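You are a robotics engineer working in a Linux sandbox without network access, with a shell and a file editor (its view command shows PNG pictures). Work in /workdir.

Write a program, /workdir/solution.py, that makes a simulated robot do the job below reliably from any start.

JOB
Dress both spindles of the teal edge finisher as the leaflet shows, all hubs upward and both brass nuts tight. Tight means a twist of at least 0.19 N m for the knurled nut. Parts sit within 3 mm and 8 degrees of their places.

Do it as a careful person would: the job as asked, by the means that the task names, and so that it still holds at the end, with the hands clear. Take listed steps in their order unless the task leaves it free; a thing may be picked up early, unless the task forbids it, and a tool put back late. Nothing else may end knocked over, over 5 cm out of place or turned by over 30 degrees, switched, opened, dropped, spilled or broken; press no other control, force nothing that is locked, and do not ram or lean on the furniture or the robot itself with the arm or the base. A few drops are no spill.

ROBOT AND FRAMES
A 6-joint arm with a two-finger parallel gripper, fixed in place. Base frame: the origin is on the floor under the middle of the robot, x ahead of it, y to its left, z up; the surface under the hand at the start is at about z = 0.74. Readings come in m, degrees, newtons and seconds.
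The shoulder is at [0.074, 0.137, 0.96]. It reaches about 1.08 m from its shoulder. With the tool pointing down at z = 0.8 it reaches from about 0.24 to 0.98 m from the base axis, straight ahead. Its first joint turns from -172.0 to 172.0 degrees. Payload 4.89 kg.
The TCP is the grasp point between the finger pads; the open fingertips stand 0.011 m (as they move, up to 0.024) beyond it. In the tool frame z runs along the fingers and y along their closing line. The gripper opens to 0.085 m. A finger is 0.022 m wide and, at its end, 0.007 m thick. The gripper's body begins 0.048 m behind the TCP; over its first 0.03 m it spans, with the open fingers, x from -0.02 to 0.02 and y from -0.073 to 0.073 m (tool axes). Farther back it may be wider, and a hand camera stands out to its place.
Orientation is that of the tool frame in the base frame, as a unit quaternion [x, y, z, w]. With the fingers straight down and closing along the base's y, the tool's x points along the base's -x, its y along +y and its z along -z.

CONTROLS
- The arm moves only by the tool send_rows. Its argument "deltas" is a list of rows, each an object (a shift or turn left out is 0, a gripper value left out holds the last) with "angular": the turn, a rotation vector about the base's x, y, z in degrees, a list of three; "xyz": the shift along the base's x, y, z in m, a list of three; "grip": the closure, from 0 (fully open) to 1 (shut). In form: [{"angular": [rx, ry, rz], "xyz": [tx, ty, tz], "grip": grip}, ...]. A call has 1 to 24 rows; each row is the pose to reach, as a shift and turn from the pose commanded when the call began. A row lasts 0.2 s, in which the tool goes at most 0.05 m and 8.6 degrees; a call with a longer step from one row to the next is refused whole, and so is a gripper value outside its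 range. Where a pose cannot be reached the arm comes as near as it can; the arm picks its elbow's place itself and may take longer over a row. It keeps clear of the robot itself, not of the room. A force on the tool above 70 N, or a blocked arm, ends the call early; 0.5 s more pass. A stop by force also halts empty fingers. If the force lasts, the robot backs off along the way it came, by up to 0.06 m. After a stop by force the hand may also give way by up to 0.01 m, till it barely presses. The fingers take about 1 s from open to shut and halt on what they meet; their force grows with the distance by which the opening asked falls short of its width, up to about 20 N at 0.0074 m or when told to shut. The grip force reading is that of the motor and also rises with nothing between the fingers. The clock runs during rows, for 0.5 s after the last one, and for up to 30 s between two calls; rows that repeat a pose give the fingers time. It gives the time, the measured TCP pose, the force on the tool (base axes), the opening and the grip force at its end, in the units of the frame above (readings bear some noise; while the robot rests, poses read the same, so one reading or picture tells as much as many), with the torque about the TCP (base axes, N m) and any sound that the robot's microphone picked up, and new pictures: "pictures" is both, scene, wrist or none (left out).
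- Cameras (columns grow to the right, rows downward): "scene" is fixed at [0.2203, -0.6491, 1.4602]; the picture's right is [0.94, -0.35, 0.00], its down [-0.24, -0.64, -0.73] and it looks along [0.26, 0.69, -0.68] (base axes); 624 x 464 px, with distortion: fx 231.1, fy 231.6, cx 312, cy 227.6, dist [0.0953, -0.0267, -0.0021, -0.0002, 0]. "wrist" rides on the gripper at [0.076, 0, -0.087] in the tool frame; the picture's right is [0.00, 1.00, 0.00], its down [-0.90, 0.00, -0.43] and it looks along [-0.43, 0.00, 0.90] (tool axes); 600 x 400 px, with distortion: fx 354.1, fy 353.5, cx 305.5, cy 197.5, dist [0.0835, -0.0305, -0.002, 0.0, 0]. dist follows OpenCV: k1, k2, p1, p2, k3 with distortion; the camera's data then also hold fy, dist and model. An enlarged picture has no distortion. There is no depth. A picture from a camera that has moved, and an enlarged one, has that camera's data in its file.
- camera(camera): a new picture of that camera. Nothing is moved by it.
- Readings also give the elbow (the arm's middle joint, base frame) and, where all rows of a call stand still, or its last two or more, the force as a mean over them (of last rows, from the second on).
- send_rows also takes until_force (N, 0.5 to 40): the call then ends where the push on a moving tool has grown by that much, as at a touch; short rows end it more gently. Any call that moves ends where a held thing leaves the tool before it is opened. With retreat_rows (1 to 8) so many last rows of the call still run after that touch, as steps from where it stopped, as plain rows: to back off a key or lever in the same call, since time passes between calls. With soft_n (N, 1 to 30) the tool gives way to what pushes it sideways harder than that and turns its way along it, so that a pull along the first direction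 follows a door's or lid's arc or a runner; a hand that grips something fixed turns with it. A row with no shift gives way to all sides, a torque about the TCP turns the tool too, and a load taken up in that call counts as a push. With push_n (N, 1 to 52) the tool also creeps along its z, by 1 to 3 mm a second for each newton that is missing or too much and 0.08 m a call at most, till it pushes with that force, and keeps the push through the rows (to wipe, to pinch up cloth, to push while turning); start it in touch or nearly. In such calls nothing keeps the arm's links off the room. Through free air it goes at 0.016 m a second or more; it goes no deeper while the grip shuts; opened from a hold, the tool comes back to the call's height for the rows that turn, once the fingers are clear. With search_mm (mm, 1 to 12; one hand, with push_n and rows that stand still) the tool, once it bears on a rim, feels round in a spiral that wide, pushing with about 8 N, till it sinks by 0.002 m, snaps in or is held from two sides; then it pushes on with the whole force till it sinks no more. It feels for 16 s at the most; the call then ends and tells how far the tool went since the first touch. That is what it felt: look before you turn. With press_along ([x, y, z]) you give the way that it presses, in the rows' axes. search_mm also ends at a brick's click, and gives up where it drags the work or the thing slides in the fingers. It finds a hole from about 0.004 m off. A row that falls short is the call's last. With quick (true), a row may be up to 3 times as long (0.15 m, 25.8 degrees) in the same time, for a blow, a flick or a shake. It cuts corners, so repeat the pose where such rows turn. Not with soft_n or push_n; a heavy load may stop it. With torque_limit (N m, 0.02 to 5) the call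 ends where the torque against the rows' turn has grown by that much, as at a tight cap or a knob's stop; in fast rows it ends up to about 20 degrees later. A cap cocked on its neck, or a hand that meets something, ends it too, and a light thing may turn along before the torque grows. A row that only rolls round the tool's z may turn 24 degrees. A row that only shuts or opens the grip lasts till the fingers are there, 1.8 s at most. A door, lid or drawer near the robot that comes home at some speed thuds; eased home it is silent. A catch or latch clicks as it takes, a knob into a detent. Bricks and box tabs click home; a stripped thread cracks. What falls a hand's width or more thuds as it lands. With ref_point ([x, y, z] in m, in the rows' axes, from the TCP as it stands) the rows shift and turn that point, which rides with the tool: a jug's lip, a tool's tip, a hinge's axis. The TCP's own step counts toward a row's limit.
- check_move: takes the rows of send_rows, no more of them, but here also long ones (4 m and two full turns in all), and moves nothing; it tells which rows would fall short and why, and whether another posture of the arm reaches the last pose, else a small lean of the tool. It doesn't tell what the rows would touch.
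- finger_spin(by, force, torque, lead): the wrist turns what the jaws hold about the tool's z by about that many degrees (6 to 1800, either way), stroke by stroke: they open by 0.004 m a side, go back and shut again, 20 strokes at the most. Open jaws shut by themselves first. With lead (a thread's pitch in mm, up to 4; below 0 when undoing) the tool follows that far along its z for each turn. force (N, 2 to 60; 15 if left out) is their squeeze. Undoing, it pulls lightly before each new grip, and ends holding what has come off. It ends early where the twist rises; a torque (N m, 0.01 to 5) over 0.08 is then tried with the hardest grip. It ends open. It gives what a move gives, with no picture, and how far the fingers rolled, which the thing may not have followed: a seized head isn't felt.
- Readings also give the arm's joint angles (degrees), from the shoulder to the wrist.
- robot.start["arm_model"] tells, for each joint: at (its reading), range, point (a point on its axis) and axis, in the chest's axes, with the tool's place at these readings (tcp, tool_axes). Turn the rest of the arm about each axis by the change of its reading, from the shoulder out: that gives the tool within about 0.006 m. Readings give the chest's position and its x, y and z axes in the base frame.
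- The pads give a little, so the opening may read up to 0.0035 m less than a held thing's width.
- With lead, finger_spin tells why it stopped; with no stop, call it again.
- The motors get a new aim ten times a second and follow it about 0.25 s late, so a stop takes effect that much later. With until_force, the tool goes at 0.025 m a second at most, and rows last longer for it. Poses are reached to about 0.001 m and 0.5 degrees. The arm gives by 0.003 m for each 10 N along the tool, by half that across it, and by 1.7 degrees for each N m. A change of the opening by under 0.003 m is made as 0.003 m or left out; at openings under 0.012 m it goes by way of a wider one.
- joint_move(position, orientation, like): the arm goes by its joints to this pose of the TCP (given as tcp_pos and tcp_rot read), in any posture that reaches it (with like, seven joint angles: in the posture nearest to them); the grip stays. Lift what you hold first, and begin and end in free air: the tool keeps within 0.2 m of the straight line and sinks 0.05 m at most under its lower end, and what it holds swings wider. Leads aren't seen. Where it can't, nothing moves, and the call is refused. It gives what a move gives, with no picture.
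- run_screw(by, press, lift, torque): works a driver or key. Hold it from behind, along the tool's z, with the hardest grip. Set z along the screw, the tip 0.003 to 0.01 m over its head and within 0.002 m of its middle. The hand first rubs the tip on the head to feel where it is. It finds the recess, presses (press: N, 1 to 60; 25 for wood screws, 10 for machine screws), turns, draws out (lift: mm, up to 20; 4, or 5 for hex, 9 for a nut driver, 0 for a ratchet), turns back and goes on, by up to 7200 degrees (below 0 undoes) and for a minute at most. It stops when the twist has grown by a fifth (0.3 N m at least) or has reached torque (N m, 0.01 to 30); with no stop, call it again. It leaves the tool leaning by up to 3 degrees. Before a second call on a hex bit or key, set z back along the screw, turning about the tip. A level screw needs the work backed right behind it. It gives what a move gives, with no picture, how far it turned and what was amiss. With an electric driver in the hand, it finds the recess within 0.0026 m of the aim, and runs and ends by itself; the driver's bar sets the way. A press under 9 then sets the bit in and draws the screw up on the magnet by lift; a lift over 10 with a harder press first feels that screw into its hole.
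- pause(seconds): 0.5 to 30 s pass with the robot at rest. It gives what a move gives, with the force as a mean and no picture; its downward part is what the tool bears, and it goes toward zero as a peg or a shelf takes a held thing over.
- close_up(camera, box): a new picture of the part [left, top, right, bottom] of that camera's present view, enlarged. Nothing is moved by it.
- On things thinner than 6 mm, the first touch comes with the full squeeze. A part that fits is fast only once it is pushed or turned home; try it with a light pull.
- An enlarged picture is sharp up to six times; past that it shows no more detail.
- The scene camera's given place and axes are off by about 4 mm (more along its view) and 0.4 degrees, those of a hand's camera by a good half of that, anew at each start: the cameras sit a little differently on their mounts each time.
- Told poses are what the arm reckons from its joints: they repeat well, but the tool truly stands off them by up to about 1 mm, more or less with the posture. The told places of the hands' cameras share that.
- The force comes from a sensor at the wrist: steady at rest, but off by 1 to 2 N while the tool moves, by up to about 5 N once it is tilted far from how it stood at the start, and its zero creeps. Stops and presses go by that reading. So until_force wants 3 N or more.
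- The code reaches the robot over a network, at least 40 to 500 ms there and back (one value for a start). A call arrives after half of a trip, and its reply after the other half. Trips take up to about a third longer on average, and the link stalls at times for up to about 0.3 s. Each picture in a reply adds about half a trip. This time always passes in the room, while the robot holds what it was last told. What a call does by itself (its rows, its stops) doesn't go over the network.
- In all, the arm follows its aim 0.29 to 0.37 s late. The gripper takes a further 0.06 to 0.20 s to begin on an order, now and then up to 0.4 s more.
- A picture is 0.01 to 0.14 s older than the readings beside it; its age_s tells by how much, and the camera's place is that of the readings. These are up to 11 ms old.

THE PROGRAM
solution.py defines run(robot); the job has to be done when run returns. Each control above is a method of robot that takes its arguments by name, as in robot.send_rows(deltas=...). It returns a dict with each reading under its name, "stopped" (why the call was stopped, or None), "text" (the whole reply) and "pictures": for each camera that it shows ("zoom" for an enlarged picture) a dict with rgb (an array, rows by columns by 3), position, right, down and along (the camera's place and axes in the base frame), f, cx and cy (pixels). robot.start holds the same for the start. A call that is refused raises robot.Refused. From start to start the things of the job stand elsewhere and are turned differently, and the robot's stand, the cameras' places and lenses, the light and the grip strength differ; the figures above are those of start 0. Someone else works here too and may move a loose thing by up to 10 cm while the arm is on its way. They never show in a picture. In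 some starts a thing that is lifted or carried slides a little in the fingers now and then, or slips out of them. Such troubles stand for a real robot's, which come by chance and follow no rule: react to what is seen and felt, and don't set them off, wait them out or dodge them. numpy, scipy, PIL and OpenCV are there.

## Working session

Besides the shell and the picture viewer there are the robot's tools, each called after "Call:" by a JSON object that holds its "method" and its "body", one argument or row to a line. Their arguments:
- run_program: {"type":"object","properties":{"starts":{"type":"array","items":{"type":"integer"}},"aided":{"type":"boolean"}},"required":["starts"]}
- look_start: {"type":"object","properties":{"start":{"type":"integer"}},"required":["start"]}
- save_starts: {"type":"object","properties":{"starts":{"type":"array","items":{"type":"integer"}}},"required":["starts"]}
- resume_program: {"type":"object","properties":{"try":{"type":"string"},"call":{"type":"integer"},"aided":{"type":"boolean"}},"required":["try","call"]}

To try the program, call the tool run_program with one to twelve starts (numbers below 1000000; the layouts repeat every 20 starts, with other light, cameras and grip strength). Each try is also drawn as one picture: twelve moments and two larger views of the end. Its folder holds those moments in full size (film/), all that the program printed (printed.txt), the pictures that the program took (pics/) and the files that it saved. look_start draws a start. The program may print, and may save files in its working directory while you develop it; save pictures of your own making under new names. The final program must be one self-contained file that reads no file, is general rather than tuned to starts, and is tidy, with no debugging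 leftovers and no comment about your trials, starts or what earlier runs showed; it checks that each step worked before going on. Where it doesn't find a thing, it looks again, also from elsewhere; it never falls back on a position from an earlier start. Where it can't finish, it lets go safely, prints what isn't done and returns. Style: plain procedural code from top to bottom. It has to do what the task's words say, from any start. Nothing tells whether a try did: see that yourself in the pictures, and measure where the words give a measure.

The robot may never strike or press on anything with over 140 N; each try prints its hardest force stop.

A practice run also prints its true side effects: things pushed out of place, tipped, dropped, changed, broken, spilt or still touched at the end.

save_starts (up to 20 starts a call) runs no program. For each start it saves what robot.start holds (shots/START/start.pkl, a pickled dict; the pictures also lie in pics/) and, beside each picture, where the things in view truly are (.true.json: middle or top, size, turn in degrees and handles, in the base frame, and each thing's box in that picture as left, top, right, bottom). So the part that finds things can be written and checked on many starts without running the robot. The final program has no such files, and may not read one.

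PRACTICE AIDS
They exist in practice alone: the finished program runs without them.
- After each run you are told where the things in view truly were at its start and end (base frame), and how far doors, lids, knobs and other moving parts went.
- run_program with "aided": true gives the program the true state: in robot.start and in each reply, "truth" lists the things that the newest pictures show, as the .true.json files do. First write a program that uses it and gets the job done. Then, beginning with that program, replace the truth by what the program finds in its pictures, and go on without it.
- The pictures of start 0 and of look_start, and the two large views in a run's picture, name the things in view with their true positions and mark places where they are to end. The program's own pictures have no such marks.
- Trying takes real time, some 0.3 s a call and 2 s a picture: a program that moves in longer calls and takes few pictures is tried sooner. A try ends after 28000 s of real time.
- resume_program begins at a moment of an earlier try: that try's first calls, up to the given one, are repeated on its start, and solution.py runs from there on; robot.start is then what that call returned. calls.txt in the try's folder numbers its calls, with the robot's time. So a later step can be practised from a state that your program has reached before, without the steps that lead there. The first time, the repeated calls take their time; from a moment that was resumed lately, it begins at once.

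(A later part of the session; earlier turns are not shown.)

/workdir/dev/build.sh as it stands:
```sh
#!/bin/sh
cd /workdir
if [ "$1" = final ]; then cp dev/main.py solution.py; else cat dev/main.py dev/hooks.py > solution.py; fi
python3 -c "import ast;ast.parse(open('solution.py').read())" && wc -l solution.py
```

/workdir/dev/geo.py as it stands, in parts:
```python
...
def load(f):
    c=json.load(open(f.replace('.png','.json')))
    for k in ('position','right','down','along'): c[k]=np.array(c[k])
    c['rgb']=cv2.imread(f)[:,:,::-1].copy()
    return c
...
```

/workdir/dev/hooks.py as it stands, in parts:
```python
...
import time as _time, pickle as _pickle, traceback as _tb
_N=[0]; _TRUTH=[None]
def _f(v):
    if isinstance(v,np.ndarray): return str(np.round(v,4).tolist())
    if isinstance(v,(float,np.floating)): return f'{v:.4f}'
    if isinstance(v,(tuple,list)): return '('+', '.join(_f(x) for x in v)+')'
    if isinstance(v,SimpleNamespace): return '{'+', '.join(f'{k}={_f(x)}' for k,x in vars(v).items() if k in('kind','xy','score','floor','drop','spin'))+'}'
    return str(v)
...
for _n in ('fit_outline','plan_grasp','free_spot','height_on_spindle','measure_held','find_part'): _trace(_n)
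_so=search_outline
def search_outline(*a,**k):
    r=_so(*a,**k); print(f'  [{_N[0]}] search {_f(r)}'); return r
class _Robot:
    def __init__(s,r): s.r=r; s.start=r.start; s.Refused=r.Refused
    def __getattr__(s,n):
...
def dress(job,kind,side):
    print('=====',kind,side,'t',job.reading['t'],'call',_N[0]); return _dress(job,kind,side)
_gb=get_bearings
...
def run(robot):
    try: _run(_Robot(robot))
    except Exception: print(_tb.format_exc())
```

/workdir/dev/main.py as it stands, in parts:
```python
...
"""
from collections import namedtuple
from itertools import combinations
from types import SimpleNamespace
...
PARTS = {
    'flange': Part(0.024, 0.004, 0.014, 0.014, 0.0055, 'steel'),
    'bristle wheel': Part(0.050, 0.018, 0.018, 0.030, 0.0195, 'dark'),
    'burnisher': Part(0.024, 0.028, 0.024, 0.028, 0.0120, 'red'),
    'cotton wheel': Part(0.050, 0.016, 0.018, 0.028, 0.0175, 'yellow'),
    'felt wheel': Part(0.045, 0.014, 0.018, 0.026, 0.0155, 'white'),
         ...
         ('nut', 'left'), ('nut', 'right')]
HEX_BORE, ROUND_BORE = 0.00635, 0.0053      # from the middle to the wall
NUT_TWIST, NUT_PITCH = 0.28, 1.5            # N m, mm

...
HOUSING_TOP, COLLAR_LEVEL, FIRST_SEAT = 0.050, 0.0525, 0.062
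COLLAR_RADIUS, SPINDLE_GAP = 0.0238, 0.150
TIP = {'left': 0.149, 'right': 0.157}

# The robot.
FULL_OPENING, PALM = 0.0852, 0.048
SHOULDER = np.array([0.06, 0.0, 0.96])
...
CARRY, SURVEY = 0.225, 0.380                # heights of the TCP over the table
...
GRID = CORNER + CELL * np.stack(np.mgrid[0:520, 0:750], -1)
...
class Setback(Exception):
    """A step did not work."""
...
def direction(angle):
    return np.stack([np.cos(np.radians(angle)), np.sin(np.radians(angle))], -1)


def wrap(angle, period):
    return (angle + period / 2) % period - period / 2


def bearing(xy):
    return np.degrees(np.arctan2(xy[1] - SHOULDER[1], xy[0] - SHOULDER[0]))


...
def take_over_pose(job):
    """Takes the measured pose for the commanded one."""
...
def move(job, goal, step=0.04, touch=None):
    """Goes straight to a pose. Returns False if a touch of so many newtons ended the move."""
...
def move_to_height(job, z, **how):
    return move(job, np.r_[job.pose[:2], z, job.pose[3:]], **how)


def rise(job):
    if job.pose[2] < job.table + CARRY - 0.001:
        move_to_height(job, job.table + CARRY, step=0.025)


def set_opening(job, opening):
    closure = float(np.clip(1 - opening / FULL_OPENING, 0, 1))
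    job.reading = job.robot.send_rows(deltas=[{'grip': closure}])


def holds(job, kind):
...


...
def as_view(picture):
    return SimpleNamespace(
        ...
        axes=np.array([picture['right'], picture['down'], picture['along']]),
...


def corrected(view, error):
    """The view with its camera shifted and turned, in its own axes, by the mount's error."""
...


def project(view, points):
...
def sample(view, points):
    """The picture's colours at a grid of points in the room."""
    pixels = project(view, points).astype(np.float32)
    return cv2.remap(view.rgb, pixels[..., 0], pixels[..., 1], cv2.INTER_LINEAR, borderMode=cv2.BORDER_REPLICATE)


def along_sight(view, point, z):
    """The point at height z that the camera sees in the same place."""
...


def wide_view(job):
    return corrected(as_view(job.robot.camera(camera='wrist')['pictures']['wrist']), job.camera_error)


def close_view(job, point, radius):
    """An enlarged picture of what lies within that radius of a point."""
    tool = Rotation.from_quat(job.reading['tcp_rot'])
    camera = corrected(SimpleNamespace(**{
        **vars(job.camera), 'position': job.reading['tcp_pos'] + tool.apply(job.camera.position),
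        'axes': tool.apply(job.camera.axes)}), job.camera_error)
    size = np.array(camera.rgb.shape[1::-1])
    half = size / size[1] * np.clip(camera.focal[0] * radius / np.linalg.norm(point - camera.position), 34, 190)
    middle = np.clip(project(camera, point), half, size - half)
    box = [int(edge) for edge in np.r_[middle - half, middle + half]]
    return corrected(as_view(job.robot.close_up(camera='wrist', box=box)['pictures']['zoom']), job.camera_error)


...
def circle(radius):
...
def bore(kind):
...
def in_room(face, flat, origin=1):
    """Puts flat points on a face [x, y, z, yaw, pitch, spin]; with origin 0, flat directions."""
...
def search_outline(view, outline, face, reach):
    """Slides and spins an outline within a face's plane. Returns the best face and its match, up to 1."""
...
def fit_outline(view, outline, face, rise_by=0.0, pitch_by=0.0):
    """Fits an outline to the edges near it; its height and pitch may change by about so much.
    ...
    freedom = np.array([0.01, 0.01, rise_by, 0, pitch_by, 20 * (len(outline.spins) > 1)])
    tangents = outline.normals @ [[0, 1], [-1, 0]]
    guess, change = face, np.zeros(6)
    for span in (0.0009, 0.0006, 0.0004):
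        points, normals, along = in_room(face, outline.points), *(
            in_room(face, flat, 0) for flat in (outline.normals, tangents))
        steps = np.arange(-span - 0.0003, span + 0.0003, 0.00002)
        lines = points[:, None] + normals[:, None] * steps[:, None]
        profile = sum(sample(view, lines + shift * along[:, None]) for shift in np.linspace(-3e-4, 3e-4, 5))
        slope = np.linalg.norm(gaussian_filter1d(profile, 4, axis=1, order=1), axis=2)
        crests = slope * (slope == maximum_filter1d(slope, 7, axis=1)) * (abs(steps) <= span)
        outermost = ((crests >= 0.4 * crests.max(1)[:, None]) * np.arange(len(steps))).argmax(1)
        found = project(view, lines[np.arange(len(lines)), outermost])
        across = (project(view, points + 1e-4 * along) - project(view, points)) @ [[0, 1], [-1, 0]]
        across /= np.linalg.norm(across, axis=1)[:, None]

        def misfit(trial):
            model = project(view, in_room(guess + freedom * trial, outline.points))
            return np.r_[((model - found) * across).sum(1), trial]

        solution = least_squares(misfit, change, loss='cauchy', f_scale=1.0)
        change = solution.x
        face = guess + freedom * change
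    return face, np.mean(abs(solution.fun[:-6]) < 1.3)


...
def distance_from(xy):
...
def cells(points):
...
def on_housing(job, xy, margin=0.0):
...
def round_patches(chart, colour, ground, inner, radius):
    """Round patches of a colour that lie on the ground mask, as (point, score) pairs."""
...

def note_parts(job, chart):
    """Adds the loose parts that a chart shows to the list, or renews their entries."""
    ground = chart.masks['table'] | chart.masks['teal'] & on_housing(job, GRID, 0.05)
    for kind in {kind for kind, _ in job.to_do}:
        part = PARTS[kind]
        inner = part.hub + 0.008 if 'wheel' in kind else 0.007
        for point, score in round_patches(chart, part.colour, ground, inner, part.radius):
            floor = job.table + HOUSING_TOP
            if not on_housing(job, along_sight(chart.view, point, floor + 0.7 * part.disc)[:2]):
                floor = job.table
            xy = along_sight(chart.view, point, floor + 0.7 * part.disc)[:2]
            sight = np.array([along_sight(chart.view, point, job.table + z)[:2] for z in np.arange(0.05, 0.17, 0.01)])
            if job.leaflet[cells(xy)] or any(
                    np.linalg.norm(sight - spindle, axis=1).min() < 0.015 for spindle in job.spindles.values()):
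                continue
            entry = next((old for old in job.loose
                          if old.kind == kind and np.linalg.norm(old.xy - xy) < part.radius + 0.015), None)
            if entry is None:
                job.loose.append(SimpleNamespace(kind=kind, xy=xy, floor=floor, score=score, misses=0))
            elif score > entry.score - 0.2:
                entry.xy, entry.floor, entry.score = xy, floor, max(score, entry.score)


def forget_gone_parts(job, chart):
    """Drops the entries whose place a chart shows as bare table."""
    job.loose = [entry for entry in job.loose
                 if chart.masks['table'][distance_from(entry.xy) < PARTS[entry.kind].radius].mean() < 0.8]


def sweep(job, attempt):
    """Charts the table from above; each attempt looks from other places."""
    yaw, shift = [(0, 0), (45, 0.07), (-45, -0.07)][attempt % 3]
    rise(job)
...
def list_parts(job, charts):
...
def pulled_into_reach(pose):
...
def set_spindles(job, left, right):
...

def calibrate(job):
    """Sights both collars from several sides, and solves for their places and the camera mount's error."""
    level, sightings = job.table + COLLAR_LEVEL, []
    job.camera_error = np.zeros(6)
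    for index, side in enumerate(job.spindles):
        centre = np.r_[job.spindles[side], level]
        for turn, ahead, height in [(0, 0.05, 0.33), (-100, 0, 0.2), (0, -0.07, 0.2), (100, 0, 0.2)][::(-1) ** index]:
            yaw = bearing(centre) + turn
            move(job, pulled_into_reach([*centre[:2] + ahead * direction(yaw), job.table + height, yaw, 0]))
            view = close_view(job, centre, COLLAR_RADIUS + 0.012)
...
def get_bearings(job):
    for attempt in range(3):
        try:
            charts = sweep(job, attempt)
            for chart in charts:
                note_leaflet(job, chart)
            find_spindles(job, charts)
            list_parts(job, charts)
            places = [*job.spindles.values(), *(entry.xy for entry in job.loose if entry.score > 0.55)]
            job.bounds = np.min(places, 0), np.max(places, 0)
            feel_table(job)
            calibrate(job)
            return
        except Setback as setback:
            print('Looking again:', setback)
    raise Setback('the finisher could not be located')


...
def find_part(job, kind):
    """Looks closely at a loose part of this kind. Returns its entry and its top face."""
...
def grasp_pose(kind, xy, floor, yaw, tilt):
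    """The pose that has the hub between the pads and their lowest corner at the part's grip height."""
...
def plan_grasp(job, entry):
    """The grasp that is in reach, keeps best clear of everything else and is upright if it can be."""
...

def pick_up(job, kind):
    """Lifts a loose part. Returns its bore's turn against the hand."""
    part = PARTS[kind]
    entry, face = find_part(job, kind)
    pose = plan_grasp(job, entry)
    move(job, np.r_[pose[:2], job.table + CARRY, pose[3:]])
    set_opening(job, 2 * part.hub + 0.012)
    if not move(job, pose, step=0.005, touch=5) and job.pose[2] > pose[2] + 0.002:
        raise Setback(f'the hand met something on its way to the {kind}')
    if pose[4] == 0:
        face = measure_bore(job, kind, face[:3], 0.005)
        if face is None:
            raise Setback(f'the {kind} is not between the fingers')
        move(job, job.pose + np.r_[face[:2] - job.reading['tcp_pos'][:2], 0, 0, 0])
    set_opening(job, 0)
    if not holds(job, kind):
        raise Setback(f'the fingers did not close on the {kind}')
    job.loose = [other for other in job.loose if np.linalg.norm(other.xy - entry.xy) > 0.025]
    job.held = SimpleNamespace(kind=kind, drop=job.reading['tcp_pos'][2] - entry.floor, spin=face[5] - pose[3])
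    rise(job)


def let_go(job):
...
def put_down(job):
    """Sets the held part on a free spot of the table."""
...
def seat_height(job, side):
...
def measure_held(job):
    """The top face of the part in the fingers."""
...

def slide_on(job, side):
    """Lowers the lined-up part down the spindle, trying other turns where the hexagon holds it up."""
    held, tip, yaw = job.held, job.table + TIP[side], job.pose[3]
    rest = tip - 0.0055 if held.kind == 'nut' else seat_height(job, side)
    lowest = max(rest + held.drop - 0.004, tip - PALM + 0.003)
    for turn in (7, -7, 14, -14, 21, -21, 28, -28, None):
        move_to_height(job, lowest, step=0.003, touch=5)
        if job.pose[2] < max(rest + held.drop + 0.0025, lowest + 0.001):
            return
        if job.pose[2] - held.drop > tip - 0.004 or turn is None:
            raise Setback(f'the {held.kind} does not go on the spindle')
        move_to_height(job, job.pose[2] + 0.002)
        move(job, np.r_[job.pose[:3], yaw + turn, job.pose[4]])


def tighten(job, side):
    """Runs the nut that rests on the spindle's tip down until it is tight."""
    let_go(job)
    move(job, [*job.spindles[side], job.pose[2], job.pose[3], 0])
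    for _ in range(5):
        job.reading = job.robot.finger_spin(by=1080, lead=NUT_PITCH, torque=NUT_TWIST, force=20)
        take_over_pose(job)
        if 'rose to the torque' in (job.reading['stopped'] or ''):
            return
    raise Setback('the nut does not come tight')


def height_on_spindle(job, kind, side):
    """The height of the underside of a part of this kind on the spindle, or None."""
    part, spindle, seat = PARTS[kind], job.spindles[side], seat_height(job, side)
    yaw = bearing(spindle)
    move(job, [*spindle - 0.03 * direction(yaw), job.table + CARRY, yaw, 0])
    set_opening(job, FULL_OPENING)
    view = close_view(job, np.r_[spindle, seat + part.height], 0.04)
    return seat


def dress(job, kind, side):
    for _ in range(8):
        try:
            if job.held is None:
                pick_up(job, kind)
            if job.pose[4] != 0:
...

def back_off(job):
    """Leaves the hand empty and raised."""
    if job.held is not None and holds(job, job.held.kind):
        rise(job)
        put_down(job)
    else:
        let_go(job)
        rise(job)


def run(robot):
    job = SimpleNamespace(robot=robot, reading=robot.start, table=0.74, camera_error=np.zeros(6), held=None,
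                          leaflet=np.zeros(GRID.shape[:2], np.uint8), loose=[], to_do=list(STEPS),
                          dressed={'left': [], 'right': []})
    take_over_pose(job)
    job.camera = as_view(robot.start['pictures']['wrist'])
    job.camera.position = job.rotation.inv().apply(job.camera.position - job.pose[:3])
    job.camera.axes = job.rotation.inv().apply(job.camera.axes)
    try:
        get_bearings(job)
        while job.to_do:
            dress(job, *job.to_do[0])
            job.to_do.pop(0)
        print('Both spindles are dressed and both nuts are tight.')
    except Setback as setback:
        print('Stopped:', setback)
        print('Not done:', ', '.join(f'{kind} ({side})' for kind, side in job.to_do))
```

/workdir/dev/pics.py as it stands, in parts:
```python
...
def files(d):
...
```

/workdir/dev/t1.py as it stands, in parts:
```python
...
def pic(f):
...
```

View /workdir/dev/a.png

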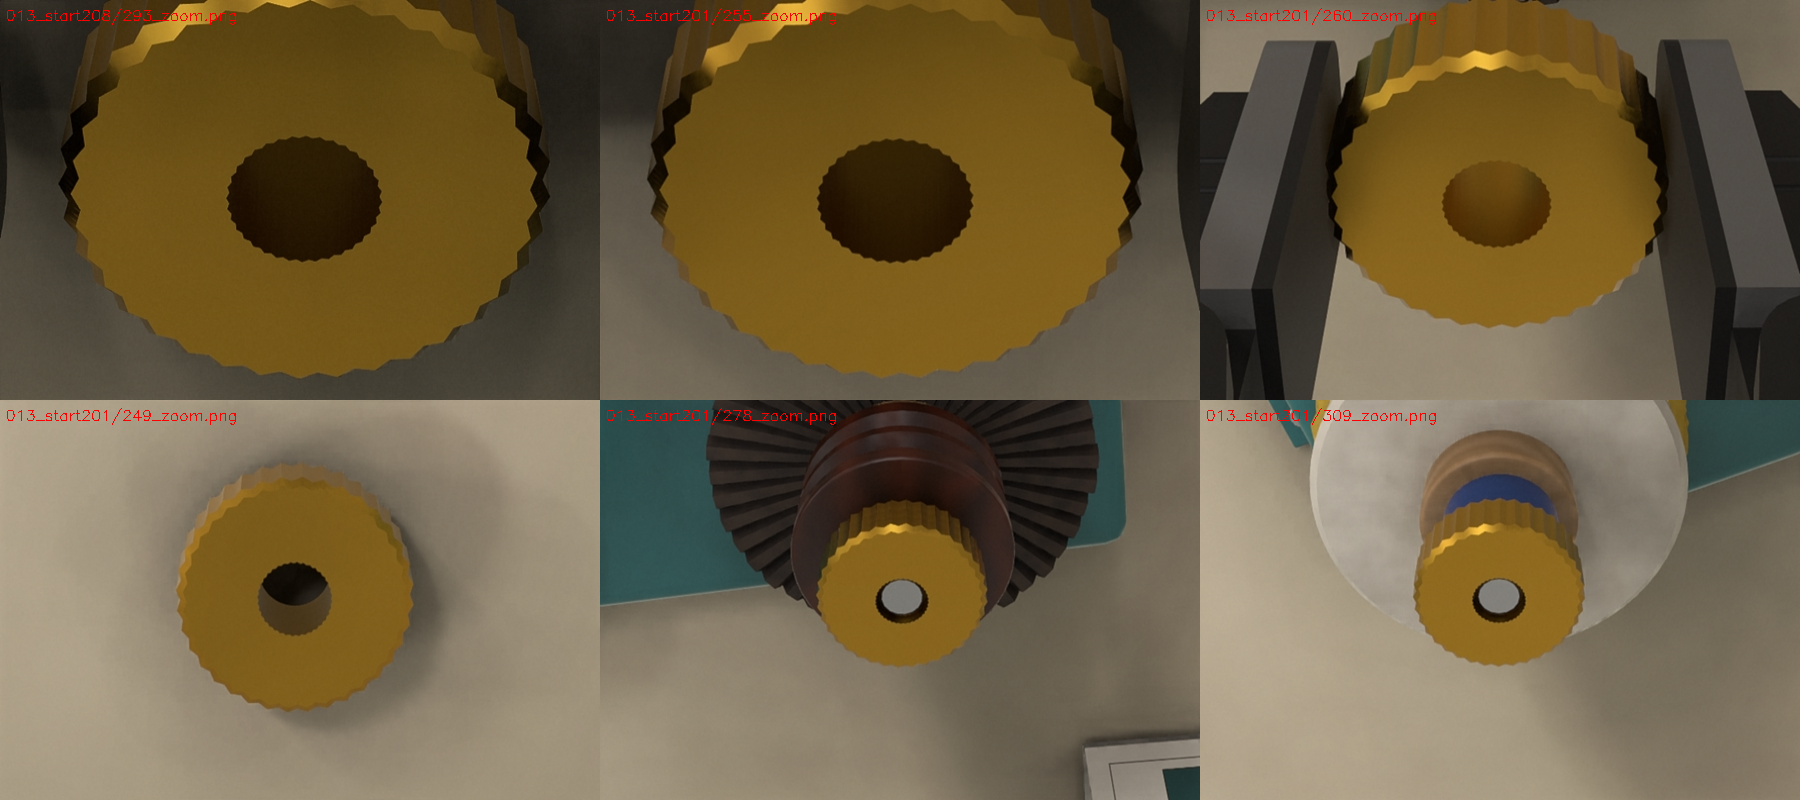

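```bash
cd /workdir && python3 - <<'EOF'
import re
s=open('dev/main.py').read()
s=s.replace("for shift in np.linspace(-3e-4, 3e-4, 5))","for shift in np.linspace(-4e-4, 4e-4, 7))")
s=s.replace("""    return face, np.mean(abs(solution.fun[:-6]) < 1.3)""","""    tolerance = max(1.3, 0.00015 * view.focal[0] / np.linalg.norm(face[:3] - view.position))
    return face, np.mean(abs(solution.fun[:-6]) < tolerance)""")
s=s.replace("    pixels = project(view, points).astype(np.float32)\n    return cv2.remap","    pixels = np.clip(project(view, points), -1, 9999).astype(np.float32)\n    return cv2.remap")
open('dev/main.py','w').write(s)
EOF
cat > dev/t5.py <<'EOF'
import sys,glob,json,time,pickle,re; sys.path.insert(0,'dev')
from main import *
from t1 import pic
from pics import files
np.set_printoptions(precision=2,suppress=True,linewidth=170)
for d in sys.argv[1:]:
    job=pickle.load(open(d+'/job.pkl','rb')); err=job['camera_error']; print(d,job['table'],err*1000)
    kind=None; lines=open(d+'/printed.txt').read().split('\n'); F=files(d); R={}
    for i,l in enumerate(lines):
        if l.startswith('====='): kind=' '.join(l.split()[1:-5])
        m=re.match(r'\s+\[(\d+)\] fit_outline \(\) -> \((\[.*\]), ([\d.]+)',l)
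        if m and kind:
            n=int(m[1]); f=np.array(eval(m[2])); v=corrected(as_view(pic(F[n])),err)
            if f[2]>0.8 or v.position[2]>0.95: continue
            g,s=fit_outline(v,circle(0.0052) if kind=='nut' else bore(kind),f,0.01,0)
            R.setdefault(kind=='nut',[]).append([(g-f)[2]*1000,s])
    for k,r in R.items(): print('  nut' if k else '  hex',*np.array(r).T)
EOF
python3 dev/t5.py runs/013_start200 runs/013_start201 runs/013_start208; python3 dev/t3.py | grep "tip\|near"; python3 dev/t4.py | sed -n '/tip+top |/,/tip+top+mid/p'
```

```text
runs/013_start200 0.7397285714285714 [ 0.92 -0.03 -1.39  0.08 -0.8   1.57]
  hex [-0.85 -0.87 -0.81 -1.01 -0.79 -0.69 -0.85] [1. 1. 1. 1. 1. 1. 1.]
  nut [-0.2  -0.29 -0.01 -0.07  0.08 -0.09 -0.03 -0.2   0.01  0.03  0.01 -0.2   0.  ] [1. 1. 1. 1. 1. 1. 1. 1. 1. 1. 1. 1. 1.]
runs/013_start201 0.7395285714285714 [ 1.04 -3.54  3.29  0.8  -2.06 -1.01]
  hex [-0.01 -0.09 -0.34  0.2   0.03 -0.3   0.02] [1. 1. 1. 1. 1. 1. 1.]
  nut [0.66 0.58] [1. 1.]
runs/013_start208 0.7398 [ 0.27 -1.59  3.25 -1.87 -1.32 -0.45]
  hex [19.5  -0.48 -0.62 -0.36 -0.46 -0.52 -0.65 -0.45] [0.81 1.   1.   1.   1.   1.   1.   1.  ]
  nut [ 0.08  0.06  0.04  0.2   0.08 -0.    0.3   0.42] [1. 1. 1. 1. 1. 1. 1. 1.]
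  tip dz [-0.55 -0.65 -0.45 -0.23 -0.63 -0.28] m 0.78 s [1.   0.93 0.92 0.93 0.95 0.85]
  near dz [-0.67 -0.64 -0.53 20.04 20.   20.06 -0.87 -0.52 -0.61] m 0.06 s [1.   1.   1.   0.81 0.76 0.91 1.   1.   1.  ]
  tip dz [ 0.03  0.04 -0.01  0.   -0.02  0.17] m 0.79 s [0.95 0.9  0.92 0.9  0.92 0.88]
  near dz [-0.03 -0.11  0.01 -0.1  -0.07 -0.09  0.06  0.11 -0.08] m 0.99 s [1. 1. 1. 1. 1. 1. 1. 1. 1.]
  tip dz [ 0.06 -0.11 -0.09 -0.26 -0.13 -0.04] m 0.76 s [0.95 0.87 0.87 0.97 0.88 0.87]
  near dz [-0.33 -0.31 -0.32 -0.53 -0.37 -0.54 -0.15 -0.14 -0.4 ] m 0.98 s [1. 1. 1. 1. 1. 1. 1. 1. 1.]
  tip dz [-0.09 -0.09 -0.05  0.21 -0.21 -0.18] m 0.75 s [0.92 0.93 0.88 0.93 0.95 0.92]
  near dz [-0.49 -0.38 -0.42 -0.47 -0.58 -0.54 -0.74 -0.68 -0.33] m 0.98 s [1. 1. 1. 1. 1. 1. 1. 1. 1.]
  tip dz [1.81 1.57 2.11 1.95 1.78 1.84] m 0.75 s [0.92 0.95 0.83 0.85 0.9  0.88]
  near dz [ 1.74  1.77  1.65  1.53  1.82  1.64 21.27 20.72 20.08] m 0.08 s [1.   1.   1.   1.   0.96 1.   0.83 0.85 0.78]
  tip dz [-1.3  -0.71 -0.95 -0.92 -0.8  -0.86] m 0.64 s [0.9  0.93 0.87 0.95 0.93 0.92]
  near dz [-0.99 -1.18 -1.24 -1.04 -1.39 -1.44 -0.99 -1.31 -1.17] m 0.98 s [1. 1. 1. 1. 1. 1. 1. 1. 1.]
tip+top | free along, across | fixed along, across | dz | hover-near xy
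    200 [-0.08 -0.06  0.03 -0.06  0.13 -0.15 -0.18] [ 0.81  0.5  -1.8  -1.16 -0.43 -0.09] res 1.0 [717.2 125.4 717.2 -24.7] 0.1501
    202 [-0.14 -0.1   0.05 -0.1   0.24 -0.11  0.01] [ 0.13 -0.93  1.66 -4.34  1.23  0.98] res 0.9 [717.4  75.1 717.4 -74.9] 0.14995
    203 [-0.1  -0.06 -0.06 -0.07  0.05 -0.24 -0.03] [ 1.51 -1.13 -0.41 -0.59 -1.54 -0.67] res 1.6 [ 767.4   25.1  767.3 -125. ] 0.15012
    204 [ 0.26 -0.06  0.15 -0.05 -0.15 -0.13 -0.18] [-0.71  0.4   3.98  0.25  1.55  0.93] res 1.1 [716.9  75.3 717.1 -74.8] 0.15006
    205 [-0.09  0.09  0.02  0.08  0.14 -0.21  0.07] [-0.07  0.75 -5.33 -1.    1.1   0.73] res 1.6 [766.9  75.2 766.8 -74.7] 0.14989
    207 [ 0.01 -0.08  0.02 -0.08  0.03 -0.09 -0.13] [-1.46  0.48 -0.2  -1.88  0.07 -0.36] res 1.4 [ 817.5   25.   817.4 -124.7] 0.14969
  mean [-0.02 -0.05  0.03 -0.05  0.07 -0.15 -0.07] sd [0.15 0.07 0.09 0.07 0.14 0.12 0.13]
tip+top+mid | free along, across | fixed along, across | dz | hover-near xy
```

```bash
cd /workdir && cat > dev/t6.py <<'EOF'
import sys,glob,json,time,pickle,re; sys.path.insert(0,'dev')
from main import *
from t1 import pic
from pics import files
np.set_printoptions(precision=2,suppress=True,linewidth=170)
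def scan(v,spindle,kind,seat,tip):
    part=PARTS[kind]; outline=circle(0.005235 if kind=='nut' else part.hub-0.0002)
    levels=np.arange(seat-0.004,tip+0.002,0.001); t=time.time()
    M=np.array([search_outline(v,outline,np.r_[spindle,z+part.height,0,0,0],0.0005)[1] for z in levels])
    k=M.argmax(); far=M[abs(levels-levels[k])>0.004]
    return f'dz {1000*(levels[k]-seat):5.1f} m {M[k]:.2f} other {far.max():.2f} t {time.time()-t:.1f}'
NEXT={('flange','left'):'bristle wheel',('flange','right'):'cotton wheel',('bristle wheel','left'):'burnisher',('burnisher','left'):'nut',('cotton wheel','right'):'felt wheel',('felt wheel','right'):'spacer',('spacer','right'):'nut'}
for d in sys.argv[1:]:
    job=pickle.load(open(d+'/job.pkl','rb')); err=job['camera_error']; F=files(d); print(d)
    for l in open(d+'/printed.txt'):
        m=re.match(r'\s+\[(\d+)\] height_on_spindle \((.*), (\w+)\) -> ([\d.]+)',l)
        if m:
            n,kind,side,seat=int(m[1]),m[2],m[3],float(m[4]); v=corrected(as_view(pic(F[n])),err); tip=job['table']+TIP[side]
            s=scan(v,job['spindles'][side],kind,seat,tip); nx=NEXT.get((kind,side))
            print(f'  {kind:14s}{side:6s}',s,'| next',scan(v,job['spindles'][side],nx,seat+PARTS[kind].height,tip) if nx else '')
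# tip search from an uncorrected camera
for d in sorted(glob.glob('runs/014_*')):
    job=pickle.load(open(d+'/job.pkl','rb')); F=files(d); out=[]
    for l in open(d+'/printed.txt'):
        if l.startswith('VIEW tip'):
            _,tag,side,turn,n=l.split(); v=as_view(pic(F[int(n)])); c=np.r_[job['spindles'][side],job['table']+TIP[side]]
            f,m=search_outline(v,circle(0.00396),np.r_[c,0,0,0],0.012); f,s=fit_outline(v,circle(0.00396),f,0.005)
            out.append(f'{m:.2f}/{s:.2f}/{1000*(f[2]-c[2]):.1f}')
    print(d,*out)
EOF
python3 dev/t6.py runs/013_start200 runs/013_start201 runs/013_start208
```

```text
runs/013_start200
  flange        left   dz  -3.0 m 0.65 other 0.47 t 0.4 | next dz  61.0 m 0.06 other 0.04 t 0.5
  flange        right  dz  -4.0 m 0.64 other 0.54 t 0.4 | next dz  -3.0 m 0.09 other 0.04 t 0.6
  bristle wheel left   dz  -1.0 m 0.75 other 0.17 t 0.5 | next dz  23.0 m 0.16 other 0.15 t 0.5
  burnisher     left   dz  -1.0 m 0.77 other 0.14 t 0.5 | next dz  -4.0 m 0.75 other 0.22 t 0.0
  cotton wheel  right  dz  -2.0 m 0.69 other 0.42 t 0.6 | next dz  -4.0 m 0.09 other 0.09 t 0.4
  felt wheel    right  dz  -1.0 m 0.71 other 0.22 t 0.4 | next dz  -1.0 m 0.13 other 0.09 t 0.1
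  spacer        right  dz  -1.0 m 0.62 other 0.17 t 0.1 | next dz  -4.0 m 0.42 other 0.17 t 0.0
  nut           left   dz  -1.0 m 0.93 other 0.24 t 0.0 | next 
runs/013_start201
  flange        left   dz  -1.0 m 0.65 other 0.31 t 0.4 | next dz  63.0 m 0.09 other 0.07 t 0.5
  flange        right  dz  -1.0 m 0.71 other 0.39 t 0.4 | next dz   1.0 m 0.02 other 0.01 t 0.6
  bristle wheel left   dz  -1.0 m 0.72 other 0.24 t 0.5 | next dz  26.0 m 0.14 other 0.14 t 0.5
  burnisher     left   dz  -1.0 m 0.86 other 0.17 t 0.5 | next dz  -3.0 m 0.82 other 0.23 t 0.0
  cotton wheel  right  dz   0.0 m 0.68 other 0.39 t 0.6 | next dz  -3.0 m 0.15 other 0.04 t 0.4
  felt wheel    right  dz  -1.0 m 0.70 other 0.16 t 0.4 | next dz  -4.0 m 0.12 other 0.07 t 0.1
  spacer        right  dz   0.0 m 0.71 other 0.18 t 0.1 | next dz  -4.0 m 0.64 other 0.16 t 0.0
  nut           left   dz   0.0 m 0.93 other 0.44 t 0.0 | next 
  nut           right  dz   0.0 m 0.92 other 0.47 t 0.0 | next 
runs/013_start208
  flange        left   dz  -2.0 m 0.69 other 0.48 t 0.4 | next dz  61.0 m 0.10 other 0.07 t 0.5
  flange        right  dz  -3.0 m 0.67 other 0.50 t 0.4 | next dz  59.0 m 0.12 other 0.11 t 0.5
  bristle wheel left   dz  -1.0 m 0.76 other 0.16 t 0.5 | next dz   4.0 m 0.16 other 0.12 t 0.5
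  burnisher     left   dz   0.0 m 0.84 other 0.44 t 0.5 | next dz  -4.0 m 0.80 other 0.26 t 0.0
  cotton wheel  right  dz  -1.0 m 0.73 other 0.30 t 0.5 | next dz  52.0 m 0.09 other 0.09 t 0.4
  felt wheel    right  dz  -2.0 m 0.69 other 0.17 t 0.4 | next dz  -1.0 m 0.14 other 0.06 t 0.1
  spacer        right  dz  -1.0 m 0.65 other 0.16 t 0.1 | next dz  -4.0 m 0.64 other 0.26 t 0.0
  nut           left   dz  -1.0 m 0.92 other 0.30 t 0.0 | next 
  nut           right  dz   0.0 m 0.90 other 0.46 t 0.0 | next 
runs/014_start200 0.94/1.00/-1.8 0.83/0.93/-1.9 0.78/0.92/-1.7 0.91/0.93/-1.5 0.86/0.95/-1.9 0.77/0.87/-1.6
runs/014_start202 0.96/0.95/2.4 0.82/0.90/2.4 0.87/0.92/2.4 0.80/0.90/2.3 0.84/0.92/2.4 0.88/0.88/2.5
runs/014_start203 0.88/0.95/0.3 0.75/0.87/0.1 0.78/0.87/0.2 0.86/0.97/-0.1 0.73/0.88/0.1 0.81/0.87/0.2
runs/014_start204 0.93/0.92/3.3 0.75/0.93/3.3 0.85/0.88/3.3 0.84/0.93/3.6 0.81/0.95/3.2 0.82/0.92/3.2
runs/014_start205 0.74/0.92/-5.7 0.54/0.97/-5.8 0.66/0.82/-5.5 0.65/0.85/-5.5 0.60/0.90/-5.6 0.66/0.90/-5.6
runs/014_start207 0.84/0.88/-0.5 0.82/0.93/0.0 0.84/0.87/-0.2 0.93/0.95/-0.1 0.88/0.93/-0.1 0.77/0.92/-0.1
```

```bash
cd /workdir && cat > dev/t7.py <<'EOF'
import sys,glob,json,time,pickle,re; sys.path.insert(0,'dev')
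from main import *
from t1 import pic
from pics import files
np.set_printoptions(precision=2,suppress=True,linewidth=190)
R={}
for d in sys.argv[1:]:
    job=pickle.load(open(d+'/job.pkl','rb')); err=job['camera_error']; F=files(d)
    for l in open(d+'/printed.txt'):
        m=re.match(r'\s+\[(\d+)\] height_on_spindle \((.*), (\w+)\) -> ([\d.]+)',l)
        if m and m[2]!='nut':
            n,kind,side,seat=int(m[1]),m[2],m[3],float(m[4]); v=corrected(as_view(pic(F[n])),err); part=PARTS[kind]
            for dr in (0,-0.3,-0.6,-1.0):
                R.setdefault((kind,dr),[]).append([search_outline(v,circle(part.hub+dr/1000),np.r_[job['spindles'][side],seat+z/1000+part.height,0,0,0],0.0005)[1] for z in range(-6,6)])
for k,r in R.items(): print(f'{k[0]:14s}{k[1]:5.1f}',np.mean(r,0),np.argmax(r,1)-6,np.max(r,1).min().round(2))
EOF
python3 dev/t7.py runs/013_start200 runs/013_start201 runs/013_start208 runs/013_start207
```

```text
flange          0.0 [0.3  0.4  0.52 0.61 0.64 0.63 0.56 0.46 0.43 0.34 0.22 0.18] [-3 -3 -1 -2 -1 -2 -1 -2] 0.64
flange         -0.3 [0.32 0.46 0.63 0.67 0.66 0.66 0.57 0.51 0.42 0.26 0.2  0.14] [-1 -4 -3 -3 -3 -1 -1 -2] 0.65
flange         -0.6 [0.37 0.46 0.55 0.59 0.63 0.61 0.58 0.51 0.32 0.23 0.17 0.13] [-2 -2 -1  0 -1 -1 -1 -2] 0.61
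flange         -1.0 [0.38 0.43 0.45 0.45 0.45 0.46 0.42 0.29 0.24 0.18 0.14 0.12] [-1 -2 -1  0 -1 -4  0 -4] 0.43
bristle wheel   0.0 [0.24 0.3  0.46 0.74 0.75 0.74 0.47 0.25 0.2  0.13 0.08 0.03] [-2 -2 -3] 0.75
bristle wheel  -0.3 [0.22 0.3  0.41 0.51 0.66 0.72 0.6  0.28 0.21 0.12 0.08 0.04] [-1 -1 -1] 0.69
bristle wheel  -0.6 [0.22 0.31 0.34 0.37 0.41 0.48 0.49 0.39 0.2  0.14 0.08 0.03] [0 0 0] 0.46
bristle wheel  -1.0 [0.29 0.3  0.3  0.29 0.28 0.33 0.36 0.36 0.23 0.15 0.06 0.03] [ 0 -1  1] 0.36
burnisher       0.0 [0.32 0.38 0.41 0.42 0.77 0.78 0.62 0.44 0.35 0.27 0.17 0.14] [-2 -1 -1] 0.72
burnisher      -0.3 [0.33 0.34 0.36 0.34 0.72 0.8  0.8  0.47 0.36 0.19 0.14 0.13] [-1  0 -1] 0.75
burnisher      -0.6 [0.3  0.32 0.27 0.35 0.45 0.69 0.74 0.57 0.27 0.17 0.14 0.13] [0 0 0] 0.68
burnisher      -1.0 [0.3  0.22 0.28 0.3  0.32 0.4  0.54 0.51 0.24 0.17 0.14 0.16] [0 0 0] 0.5
cotton wheel    0.0 [0.27 0.3  0.45 0.65 0.7  0.68 0.62 0.55 0.41 0.35 0.23 0.17] [-2 -1 -2] 0.65
cotton wheel   -0.3 [0.25 0.29 0.46 0.57 0.64 0.67 0.64 0.51 0.46 0.32 0.22 0.17] [-2  0 -1] 0.66
cotton wheel   -0.6 [0.26 0.36 0.4  0.42 0.47 0.53 0.51 0.48 0.43 0.3  0.24 0.17] [-1  1 -1] 0.51
cotton wheel   -1.0 [0.33 0.36 0.37 0.36 0.35 0.37 0.39 0.38 0.33 0.28 0.23 0.17] [ 0  1 -5] 0.38
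felt wheel      0.0 [0.23 0.24 0.32 0.59 0.69 0.65 0.42 0.3  0.27 0.2  0.14 0.12] [-2 -1 -3] 0.69
felt wheel     -0.3 [0.2  0.24 0.33 0.48 0.59 0.67 0.46 0.35 0.26 0.18 0.13 0.12] [-1 -1 -1] 0.67
felt wheel     -0.6 [0.18 0.23 0.31 0.35 0.45 0.52 0.5  0.35 0.22 0.16 0.12 0.11] [-1  0 -1] 0.47
felt wheel     -1.0 [0.19 0.28 0.3  0.3  0.3  0.37 0.42 0.32 0.19 0.14 0.11 0.1 ] [0 0 0] 0.41
spacer          0.0 [0.16 0.18 0.22 0.37 0.66 0.73 0.72 0.42 0.26 0.17 0.13 0.1 ] [-1  0 -1] 0.69
spacer         -0.3 [0.13 0.14 0.18 0.32 0.47 0.58 0.59 0.44 0.27 0.18 0.14 0.1 ] [ 0  0 -1] 0.54
spacer         -0.6 [0.12 0.12 0.16 0.27 0.34 0.37 0.41 0.42 0.29 0.19 0.14 0.11] [0 1 1] 0.41
spacer         -1.0 [0.08 0.11 0.17 0.22 0.24 0.25 0.28 0.32 0.31 0.21 0.16 0.12] [1 2 1] 0.31
```

```bash
cd /workdir && cp dev/main.py dev/main_v1.py && python3 - <<'EOF'
import re
s=open('dev/main.py').read()
def swap(name,new,until=None):
    global s
    i=s.index('def '+name+'('); m=re.search(r'\n\n\n(def |# ---)',s[i:]); j=i+m.start() if m else len(s)
    s=s[:i]+new.strip('\n')+('' if m else '\n')+s[j:]
def rep(a,b):
    global s
    assert s.count(a)==1,(s.count(a),a); s=s.replace(a,b)
rep("HEX_BORE, ROUND_BORE = 0.00635, 0.0053      # from the middle to the wall\nNUT_TWIST, NUT_PITCH = 0.28, 1.5 ","HEX_BORE, ROUND_BORE = 0.00635, 0.005235    # from the middle to the wall\nNUT_TWIST, NUT_PITCH = 0.25, 1.5 ")
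rep("COLLAR_RADIUS, SPINDLE_GAP = 0.0238, 0.150\nTIP = {'left': 0.149, 'right': 0.157}\n",
"COLLAR_RADIUS, TIP_RADIUS, SPINDLE_GAP = 0.0238, 0.00396, 0.150\nTIP = {'left': 0.149, 'right': 0.157}\nTHREAD, NUT_LEAD_IN = 0.019, 0.0055         # how far under the tip the hexagon begins, and a nut first rests\n")
swap('wide_view','''
def wide_view(job):
    job.reading = job.robot.camera(camera='wrist')
    return corrected(as_view(job.reading['pictures']['wrist']), job.camera_error)
''')
rep("""    return corrected(as_view(job.robot.close_up(camera='wrist', box=box)['pictures']['zoom']), job.camera_error)""",
"""    job.reading = job.robot.close_up(camera='wrist', box=box)
    return corrected(as_view(job.reading['pictures']['zoom']), job.camera_error)""")
swap('note_parts','''
def note_parts(job, chart):
    """Adds the loose parts that a chart shows to the list, or renews their entries."""
    ground = chart.masks['table'] | chart.masks['teal'] & on_housing(job, GRID, 0.05)
    for kind in {kind for kind, _ in job.to_do}:
        part = PARTS[kind]
        inner = part.hub + 0.008 if 'wheel' in kind else 0.007
        for point, score in round_patches(chart, part.colour, ground, inner, part.radius):
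            floor = job.table + HOUSING_TOP
            if not on_housing(job, along_sight(chart.view, point, floor + 0.7 * part.disc)[:2]):
                floor = job.table
            xy = along_sight(chart.view, point, floor + 0.7 * part.disc)[:2]
            sight = np.array([along_sight(chart.view, point, job.table + z)[:2] for z in np.arange(0.05, 0.17, 0.01)])
            on_spindle = any(np.linalg.norm(sight - spindle, axis=1).min() < 0.015 for spindle in job.spindles.values())
            in_wall = floor == job.table and on_housing(job, xy, part.radius / 2)
            if on_spindle or in_wall or job.leaflet[cells(xy)] or np.linalg.norm(xy - SHOULDER[:2]) > 1.15:
                continue
            entry = next((old for old in job.loose
                          if old.kind == kind and np.linalg.norm(old.xy - xy) < part.radius + 0.015), None)
            if entry is None:
                job.loose.append(SimpleNamespace(kind=kind, xy=xy, floor=floor, score=score, misses=0))
            elif score > entry.score - 0.2:
                entry.xy, entry.floor, entry.score = xy, floor, max(score, entry.score)
''')
swap('forget_gone_parts','''
def forget_gone_parts(job, chart):
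    """Drops the entries whose place a chart shows bare."""
    for entry in list(job.loose):
        part, ground = PARTS[entry.kind], 'table' if entry.floor < job.table + 0.02 else 'teal'
        place = along_sight(chart.view, np.r_[entry.xy, entry.floor + 0.7 * part.disc], chart.level)
        if chart.masks[ground][distance_from(place) < part.radius].mean() > 0.8:
            job.loose = [other for other in job.loose if other is not entry]
''')
rep("if entry.score > 0.55)]","if entry.score > 0.7)]")
swap('calibrate','''
def sight_spindles(job, twist):
    """Measures each spindle's collar from above and its tip from three sides, just where a held part will be."""
    sightings = []
    for index, (side, xy) in enumerate(job.spindles.items()):
        collar = (COLLAR_LEVEL, COLLAR_RADIUS, 0.05, 0.28, (0.0003, 0.002))
        tip = (TIP[side], TIP_RADIUS, 0, 0.013, (0.00015, 0.0003))
        for turn, (level, radius, ahead, above, doubt) in [(0, collar), (-100, tip), (0, tip), (100, tip)]:
            centre, yaw = np.r_[xy, job.table + level], bearing(xy) + turn + twist
            move(job, pulled_into_reach([*xy + ahead * direction(yaw), centre[2] + above, yaw, 0]), step=0.025)
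            view = close_view(job, centre, radius + 0.012)
            face, match = search_outline(view, circle(radius), np.r_[centre, 0, 0, 0], 0.012)
            face, _ = fit_outline(view, circle(radius), face, rise_by=0.005)
            if match > 0.4:
                sightings.append((view, index, centre[2], view.axes @ (face[:3] - view.position), doubt))
        rise(job)
    return sightings


def calibrate(job, attempt):
    """Solves for the spindles' exact places and the error of the camera's mount."""
    job.camera_error = np.zeros(6)
    sightings = sight_spindles(job, 20 * attempt)

    def misfit(unknown):
        errors = [unknown[:3] / 0.002, unknown[3:6] / 0.003]
        for view, index, level, seen, (across, along) in sightings:
            camera, ray = corrected(view, unknown[:6]), seen / np.linalg.norm(seen)
            error = camera.axes @ (np.r_[unknown[6 + 2 * index:8 + 2 * index], level] - camera.position) - seen
            errors.append((error - (error @ ray) * ray) / across + (error @ ray) * ray / along)
        return np.concatenate(errors)

    if len(sightings) < 7:
        raise Setback('the spindles are not seen well')
    solution = least_squares(misfit, np.r_[np.zeros(6), job.spindles['left'], job.spindles['right']], x_scale=0.001)
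    left, right = solution.x[6:8], solution.x[8:]
    if abs(solution.fun[6:]).max() > 6 or abs(np.linalg.norm(left - right) - SPINDLE_GAP) > 0.002:
        raise Setback('the sightings of the spindles disagree')
    job.camera_error = solution.x[:6]
    set_spindles(job, left, right)
''')
rep("            calibrate(job)\n","            calibrate(job, attempt)\n")
rep('''def pick_up(job, kind):
    """Lifts a loose part. Returns its bore's turn against the hand."""
    part = PARTS[kind]
    entry, face = find_part(job, kind)
    pose = plan_grasp(job, entry)
    move(job, np.r_[pose[:2], job.table + CARRY, pose[3:]])
    set_opening(job, 2 * part.hub + 0.012)
    if not move(job, pose, step=0.005, touch=5) and job.pose[2] > pose[2] + 0.002:
        raise Setback(f'the hand met something on its way to the {kind}')
''','''def reach_for(job, kind, pose):
    """Brings the fingers down on both sides of a part's hub."""
    move(job, np.r_[pose[:2], job.table + CARRY, pose[3:]])
    set_opening(job, 2 * PARTS[kind].hub + 0.012)
    if not move(job, pose, step=0.005, touch=5) and job.pose[2] > pose[2] + 0.002:
        raise Setback(f'the hand met something on its way to the {kind}')


def lift(job, kind, floor, spin):
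    """Closes the fingers on a part whose underside is at that height, and raises it."""
    set_opening(job, 0)
    if not holds(job, kind):
        raise Setback(f'the fingers did not close on the {kind}')
    job.held = SimpleNamespace(kind=kind, drop=job.reading['tcp_pos'][2] - floor, spin=spin - job.pose[3])
    job.loose = [entry for entry in job.loose if np.linalg.norm(entry.xy - job.pose[:2]) > 0.03]
    rise(job)


def pick_up(job, kind):
    entry, face = find_part(job, kind)
    pose = plan_grasp(job, entry)
    reach_for(job, kind, pose)
''')
rep('''    set_opening(job, 0)
    if not holds(job, kind):
        raise Setback(f'the fingers did not close on the {kind}')
    job.loose = [other for other in job.loose if np.linalg.norm(other.xy - entry.xy) > 0.025]
    job.held = SimpleNamespace(kind=kind, drop=job.reading['tcp_pos'][2] - entry.floor, spin=face[5] - pose[3])
    rise(job)
''','''    job.loose = [other for other in job.loose if other is not entry]
    lift(job, kind, entry.floor, face[5])
''')
swap('line_up','''
def line_up(job, side, offset):
    """Brings the held part level over a spindle, with its bore turned that far from the hexagon's likely turn."""
    held, spindle, aim = job.held, job.spindles[side], job.facing + offset
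    yaw = bearing(spindle)
    if held.kind != 'nut':
        yaw += wrap(aim - held.spin - yaw, 60)
    move(job, [*spindle, job.table + CARRY, yaw, job.pose[4]])
    for _ in range(4):
        face = measure_held(job)
        held.drop, held.spin = job.reading['tcp_pos'][2] - face[2] + PARTS[held.kind].height, face[5]
        turn = 0 if held.kind == 'nut' else wrap(aim - face[3] - face[5], 60)
        lean = face[4] if abs(face[4]) > 1.5 else 0
        move(job, job.pose + np.r_[spindle - face[:2], 0, turn, lean])
        if abs(turn) < 2 and lean == 0:
            return
    raise Setback(f'the {held.kind} keeps shifting in the fingers')
''')
swap('slide_on','''
def slide_on(job, side):
    """Lowers the held part down a spindle and lets go; where it is held up, lifts it and lines it up anew."""
    held, tip = job.held, job.table + TIP[side]
    if held.kind == 'nut':
        rest, engaged = tip - NUT_LEAD_IN, tip - NUT_LEAD_IN + 0.002
    else:
        rest, engaged = seat_height(job, side), tip - THREAD - 0.004
    for offset in (0, 0, 10, -10, 20, -20, 30):
        line_up(job, side, offset)
        move_to_height(job, max(rest + held.drop - 0.004, tip - PALM + 0.003), step=0.003, touch=7)
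        if job.pose[2] - held.drop < engaged:
            let_go(job)
            return
        rise(job)
    raise Setback(f'the {held.kind} does not go on the spindle')
''')
swap('tighten','''
def tighten(job, side):
    """Runs the nut between the open fingers down its spindle until it is tight."""
    move(job, [*job.spindles[side], job.pose[2], job.pose[3], 0])
    for _ in range(6):
        job.reading = job.robot.finger_spin(by=1080, lead=NUT_PITCH, torque=NUT_TWIST, force=20)
        take_over_pose(job)
        stopped = job.reading['stopped'] or ''
        slipped_at = re.search(r'at about ([\\d.]+) N m', stopped)
        if 'rose to the torque' in stopped or slipped_at and float(slipped_at[1]) > 0.21:
            return
        if stopped and not slipped_at:
            raise Setback(stopped)
    raise Setback('the nut does not come tight')
''')
rep("from collections import namedtuple\n","import re\nfrom collections import namedtuple\n")
swap('height_on_spindle','''
def height_on_spindle(job, kind, side):
    """Looks at a spindle. Returns the height of this part's underside there, or None if it is not on it."""
    part, spindle, seat, tip = PARTS[kind], job.spindles[side], seat_height(job, side), job.table + TIP[side]
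    move(job, [*spindle - 0.03 * direction(bearing(spindle)), job.table + CARRY, bearing(spindle), 0])
    set_opening(job, FULL_OPENING)
    view = close_view(job, np.r_[spindle, (seat + tip) / 2 + part.height], 0.05)
    outline = bore(kind) if kind == 'nut' else circle(part.hub - 0.0002)
    face, match = max((search_outline(view, outline, np.r_[spindle, level + part.height, 0, 0, 0], 0.0005)
                       for level in np.arange(seat - 0.002, tip + 0.002, 0.001)), key=lambda found: found[1])
    _, green, blue = np.median(sample(view, in_room(face, circle(0.011).points)[None])[0], 0)
    if match < 0.4 or kind == 'nut' and blue > 0.6 * green:
        return None
    return face[2] - part.height
''')
swap('dress','''
def free_hand(job):
    """Leaves the hand empty and raised. Returns whether it had lost a part."""
    for _ in range(3):
        try:
            lost = job.held is not None and not holds(job, job.held.kind)
            if job.held is None or lost:
                let_go(job)
                rise(job)
            else:
                put_down(job)
            return lost
        except Setback as setback:
            print('While backing off:', setback)
    raise Setback('the hand cannot be freed')


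def dress(job, kind, side):
    """Fits one part, and looks at the spindle after each attempt."""
    spindle, height = job.spindles[side], None
    for _ in range(8):
        done = lost = False
        try:
            if height is None:
                pick_up(job, kind)
                while job.pose[4] != 0:
                    put_down(job)
                    pick_up(job, kind)
                slide_on(job, side)
            else:
                reach_for(job, kind, grasp_pose(kind, spindle, height, bearing(spindle), 0))
                if kind != 'nut':
                    lift(job, kind, height, job.facing)
                    slide_on(job, side)
            if kind == 'nut':
                tighten(job, side)
            rise(job)
            done = True
        except Setback as setback:
            print('Trying again:', setback)
            lost = free_hand(job)
        height = height_on_spindle(job, kind, side)
        if height is not None and height < seat_height(job, side) + 0.0015 and (done or kind != 'nut'):
            job.dressed[side].append(kind)
            return
        if height is None and (lost or done):
            list_parts(job, sweep(job, 0))
    raise Setback(f'the {kind} could not be fitted on the {side} spindle')
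''')
i=s.index('def back_off('); j=s.index('def run(robot)'); s=s[:i]+s[j:]
rep("""            job.to_do.pop(0)
""","""            job.to_do.pop(0)
        move_to_height(job, job.table + CARRY + 0.05)
""")
open('dev/main.py','w').write(s)
h=open('dev/hooks.py').read()
h=h.replace("""    print('=====',kind,side,'t',job.reading['t'],'call',_N[0]); return""","""    _pickle.dump({k:v for k,v in vars(job).items() if k not in('robot','camera','reading')},open(f'job_{_N[0]}.pkl','wb'))
    print('=====',kind,side,'t',job.reading['t'],'call',_N[0]); return""")
h=h.replace("""_so=search_outline
def search_outline(*a,**k):
    r=_so(*a,**k); print(f'  [{_N[0]}] search {_f(r)}'); return r""","""_so=search_outline
def search_outline(*a,**k):
    r=_so(*a,**k)
    if a[3]>0.001: print(f'  [{_N[0]}] search {_f(r)}')
    return r""")
h=h.replace("""    except Exception: print(_tb.format_exc())""","""    except Exception: print(_tb.format_exc())
    print('.\\n'*1500+'\\n'.join(_LOG))""")
h=h.replace("_N=[0]; _TRUTH=[None]","""_N=[0]; _TRUTH=[None]; _LOG=[]
import builtins as _b
def print(*a):
    t=' '.join(map(str,a))
    if t.startswith(('Trying','While','Looking','Stopped','Not done','Both','Traceback')): _LOG.append(f'<{_N[0]}> '+t[:700])
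    _b.print(t)""").replace("'.\\n'*1500+","' '*2500+'\\n'+")
open('dev/hooks.py','w').write(h)
EOF
dev/build.sh; python3 -m pyflakes dev/main.py 2>&1 | head
```

```text
893 solution.py
python3.13: No module named pyflakes
```

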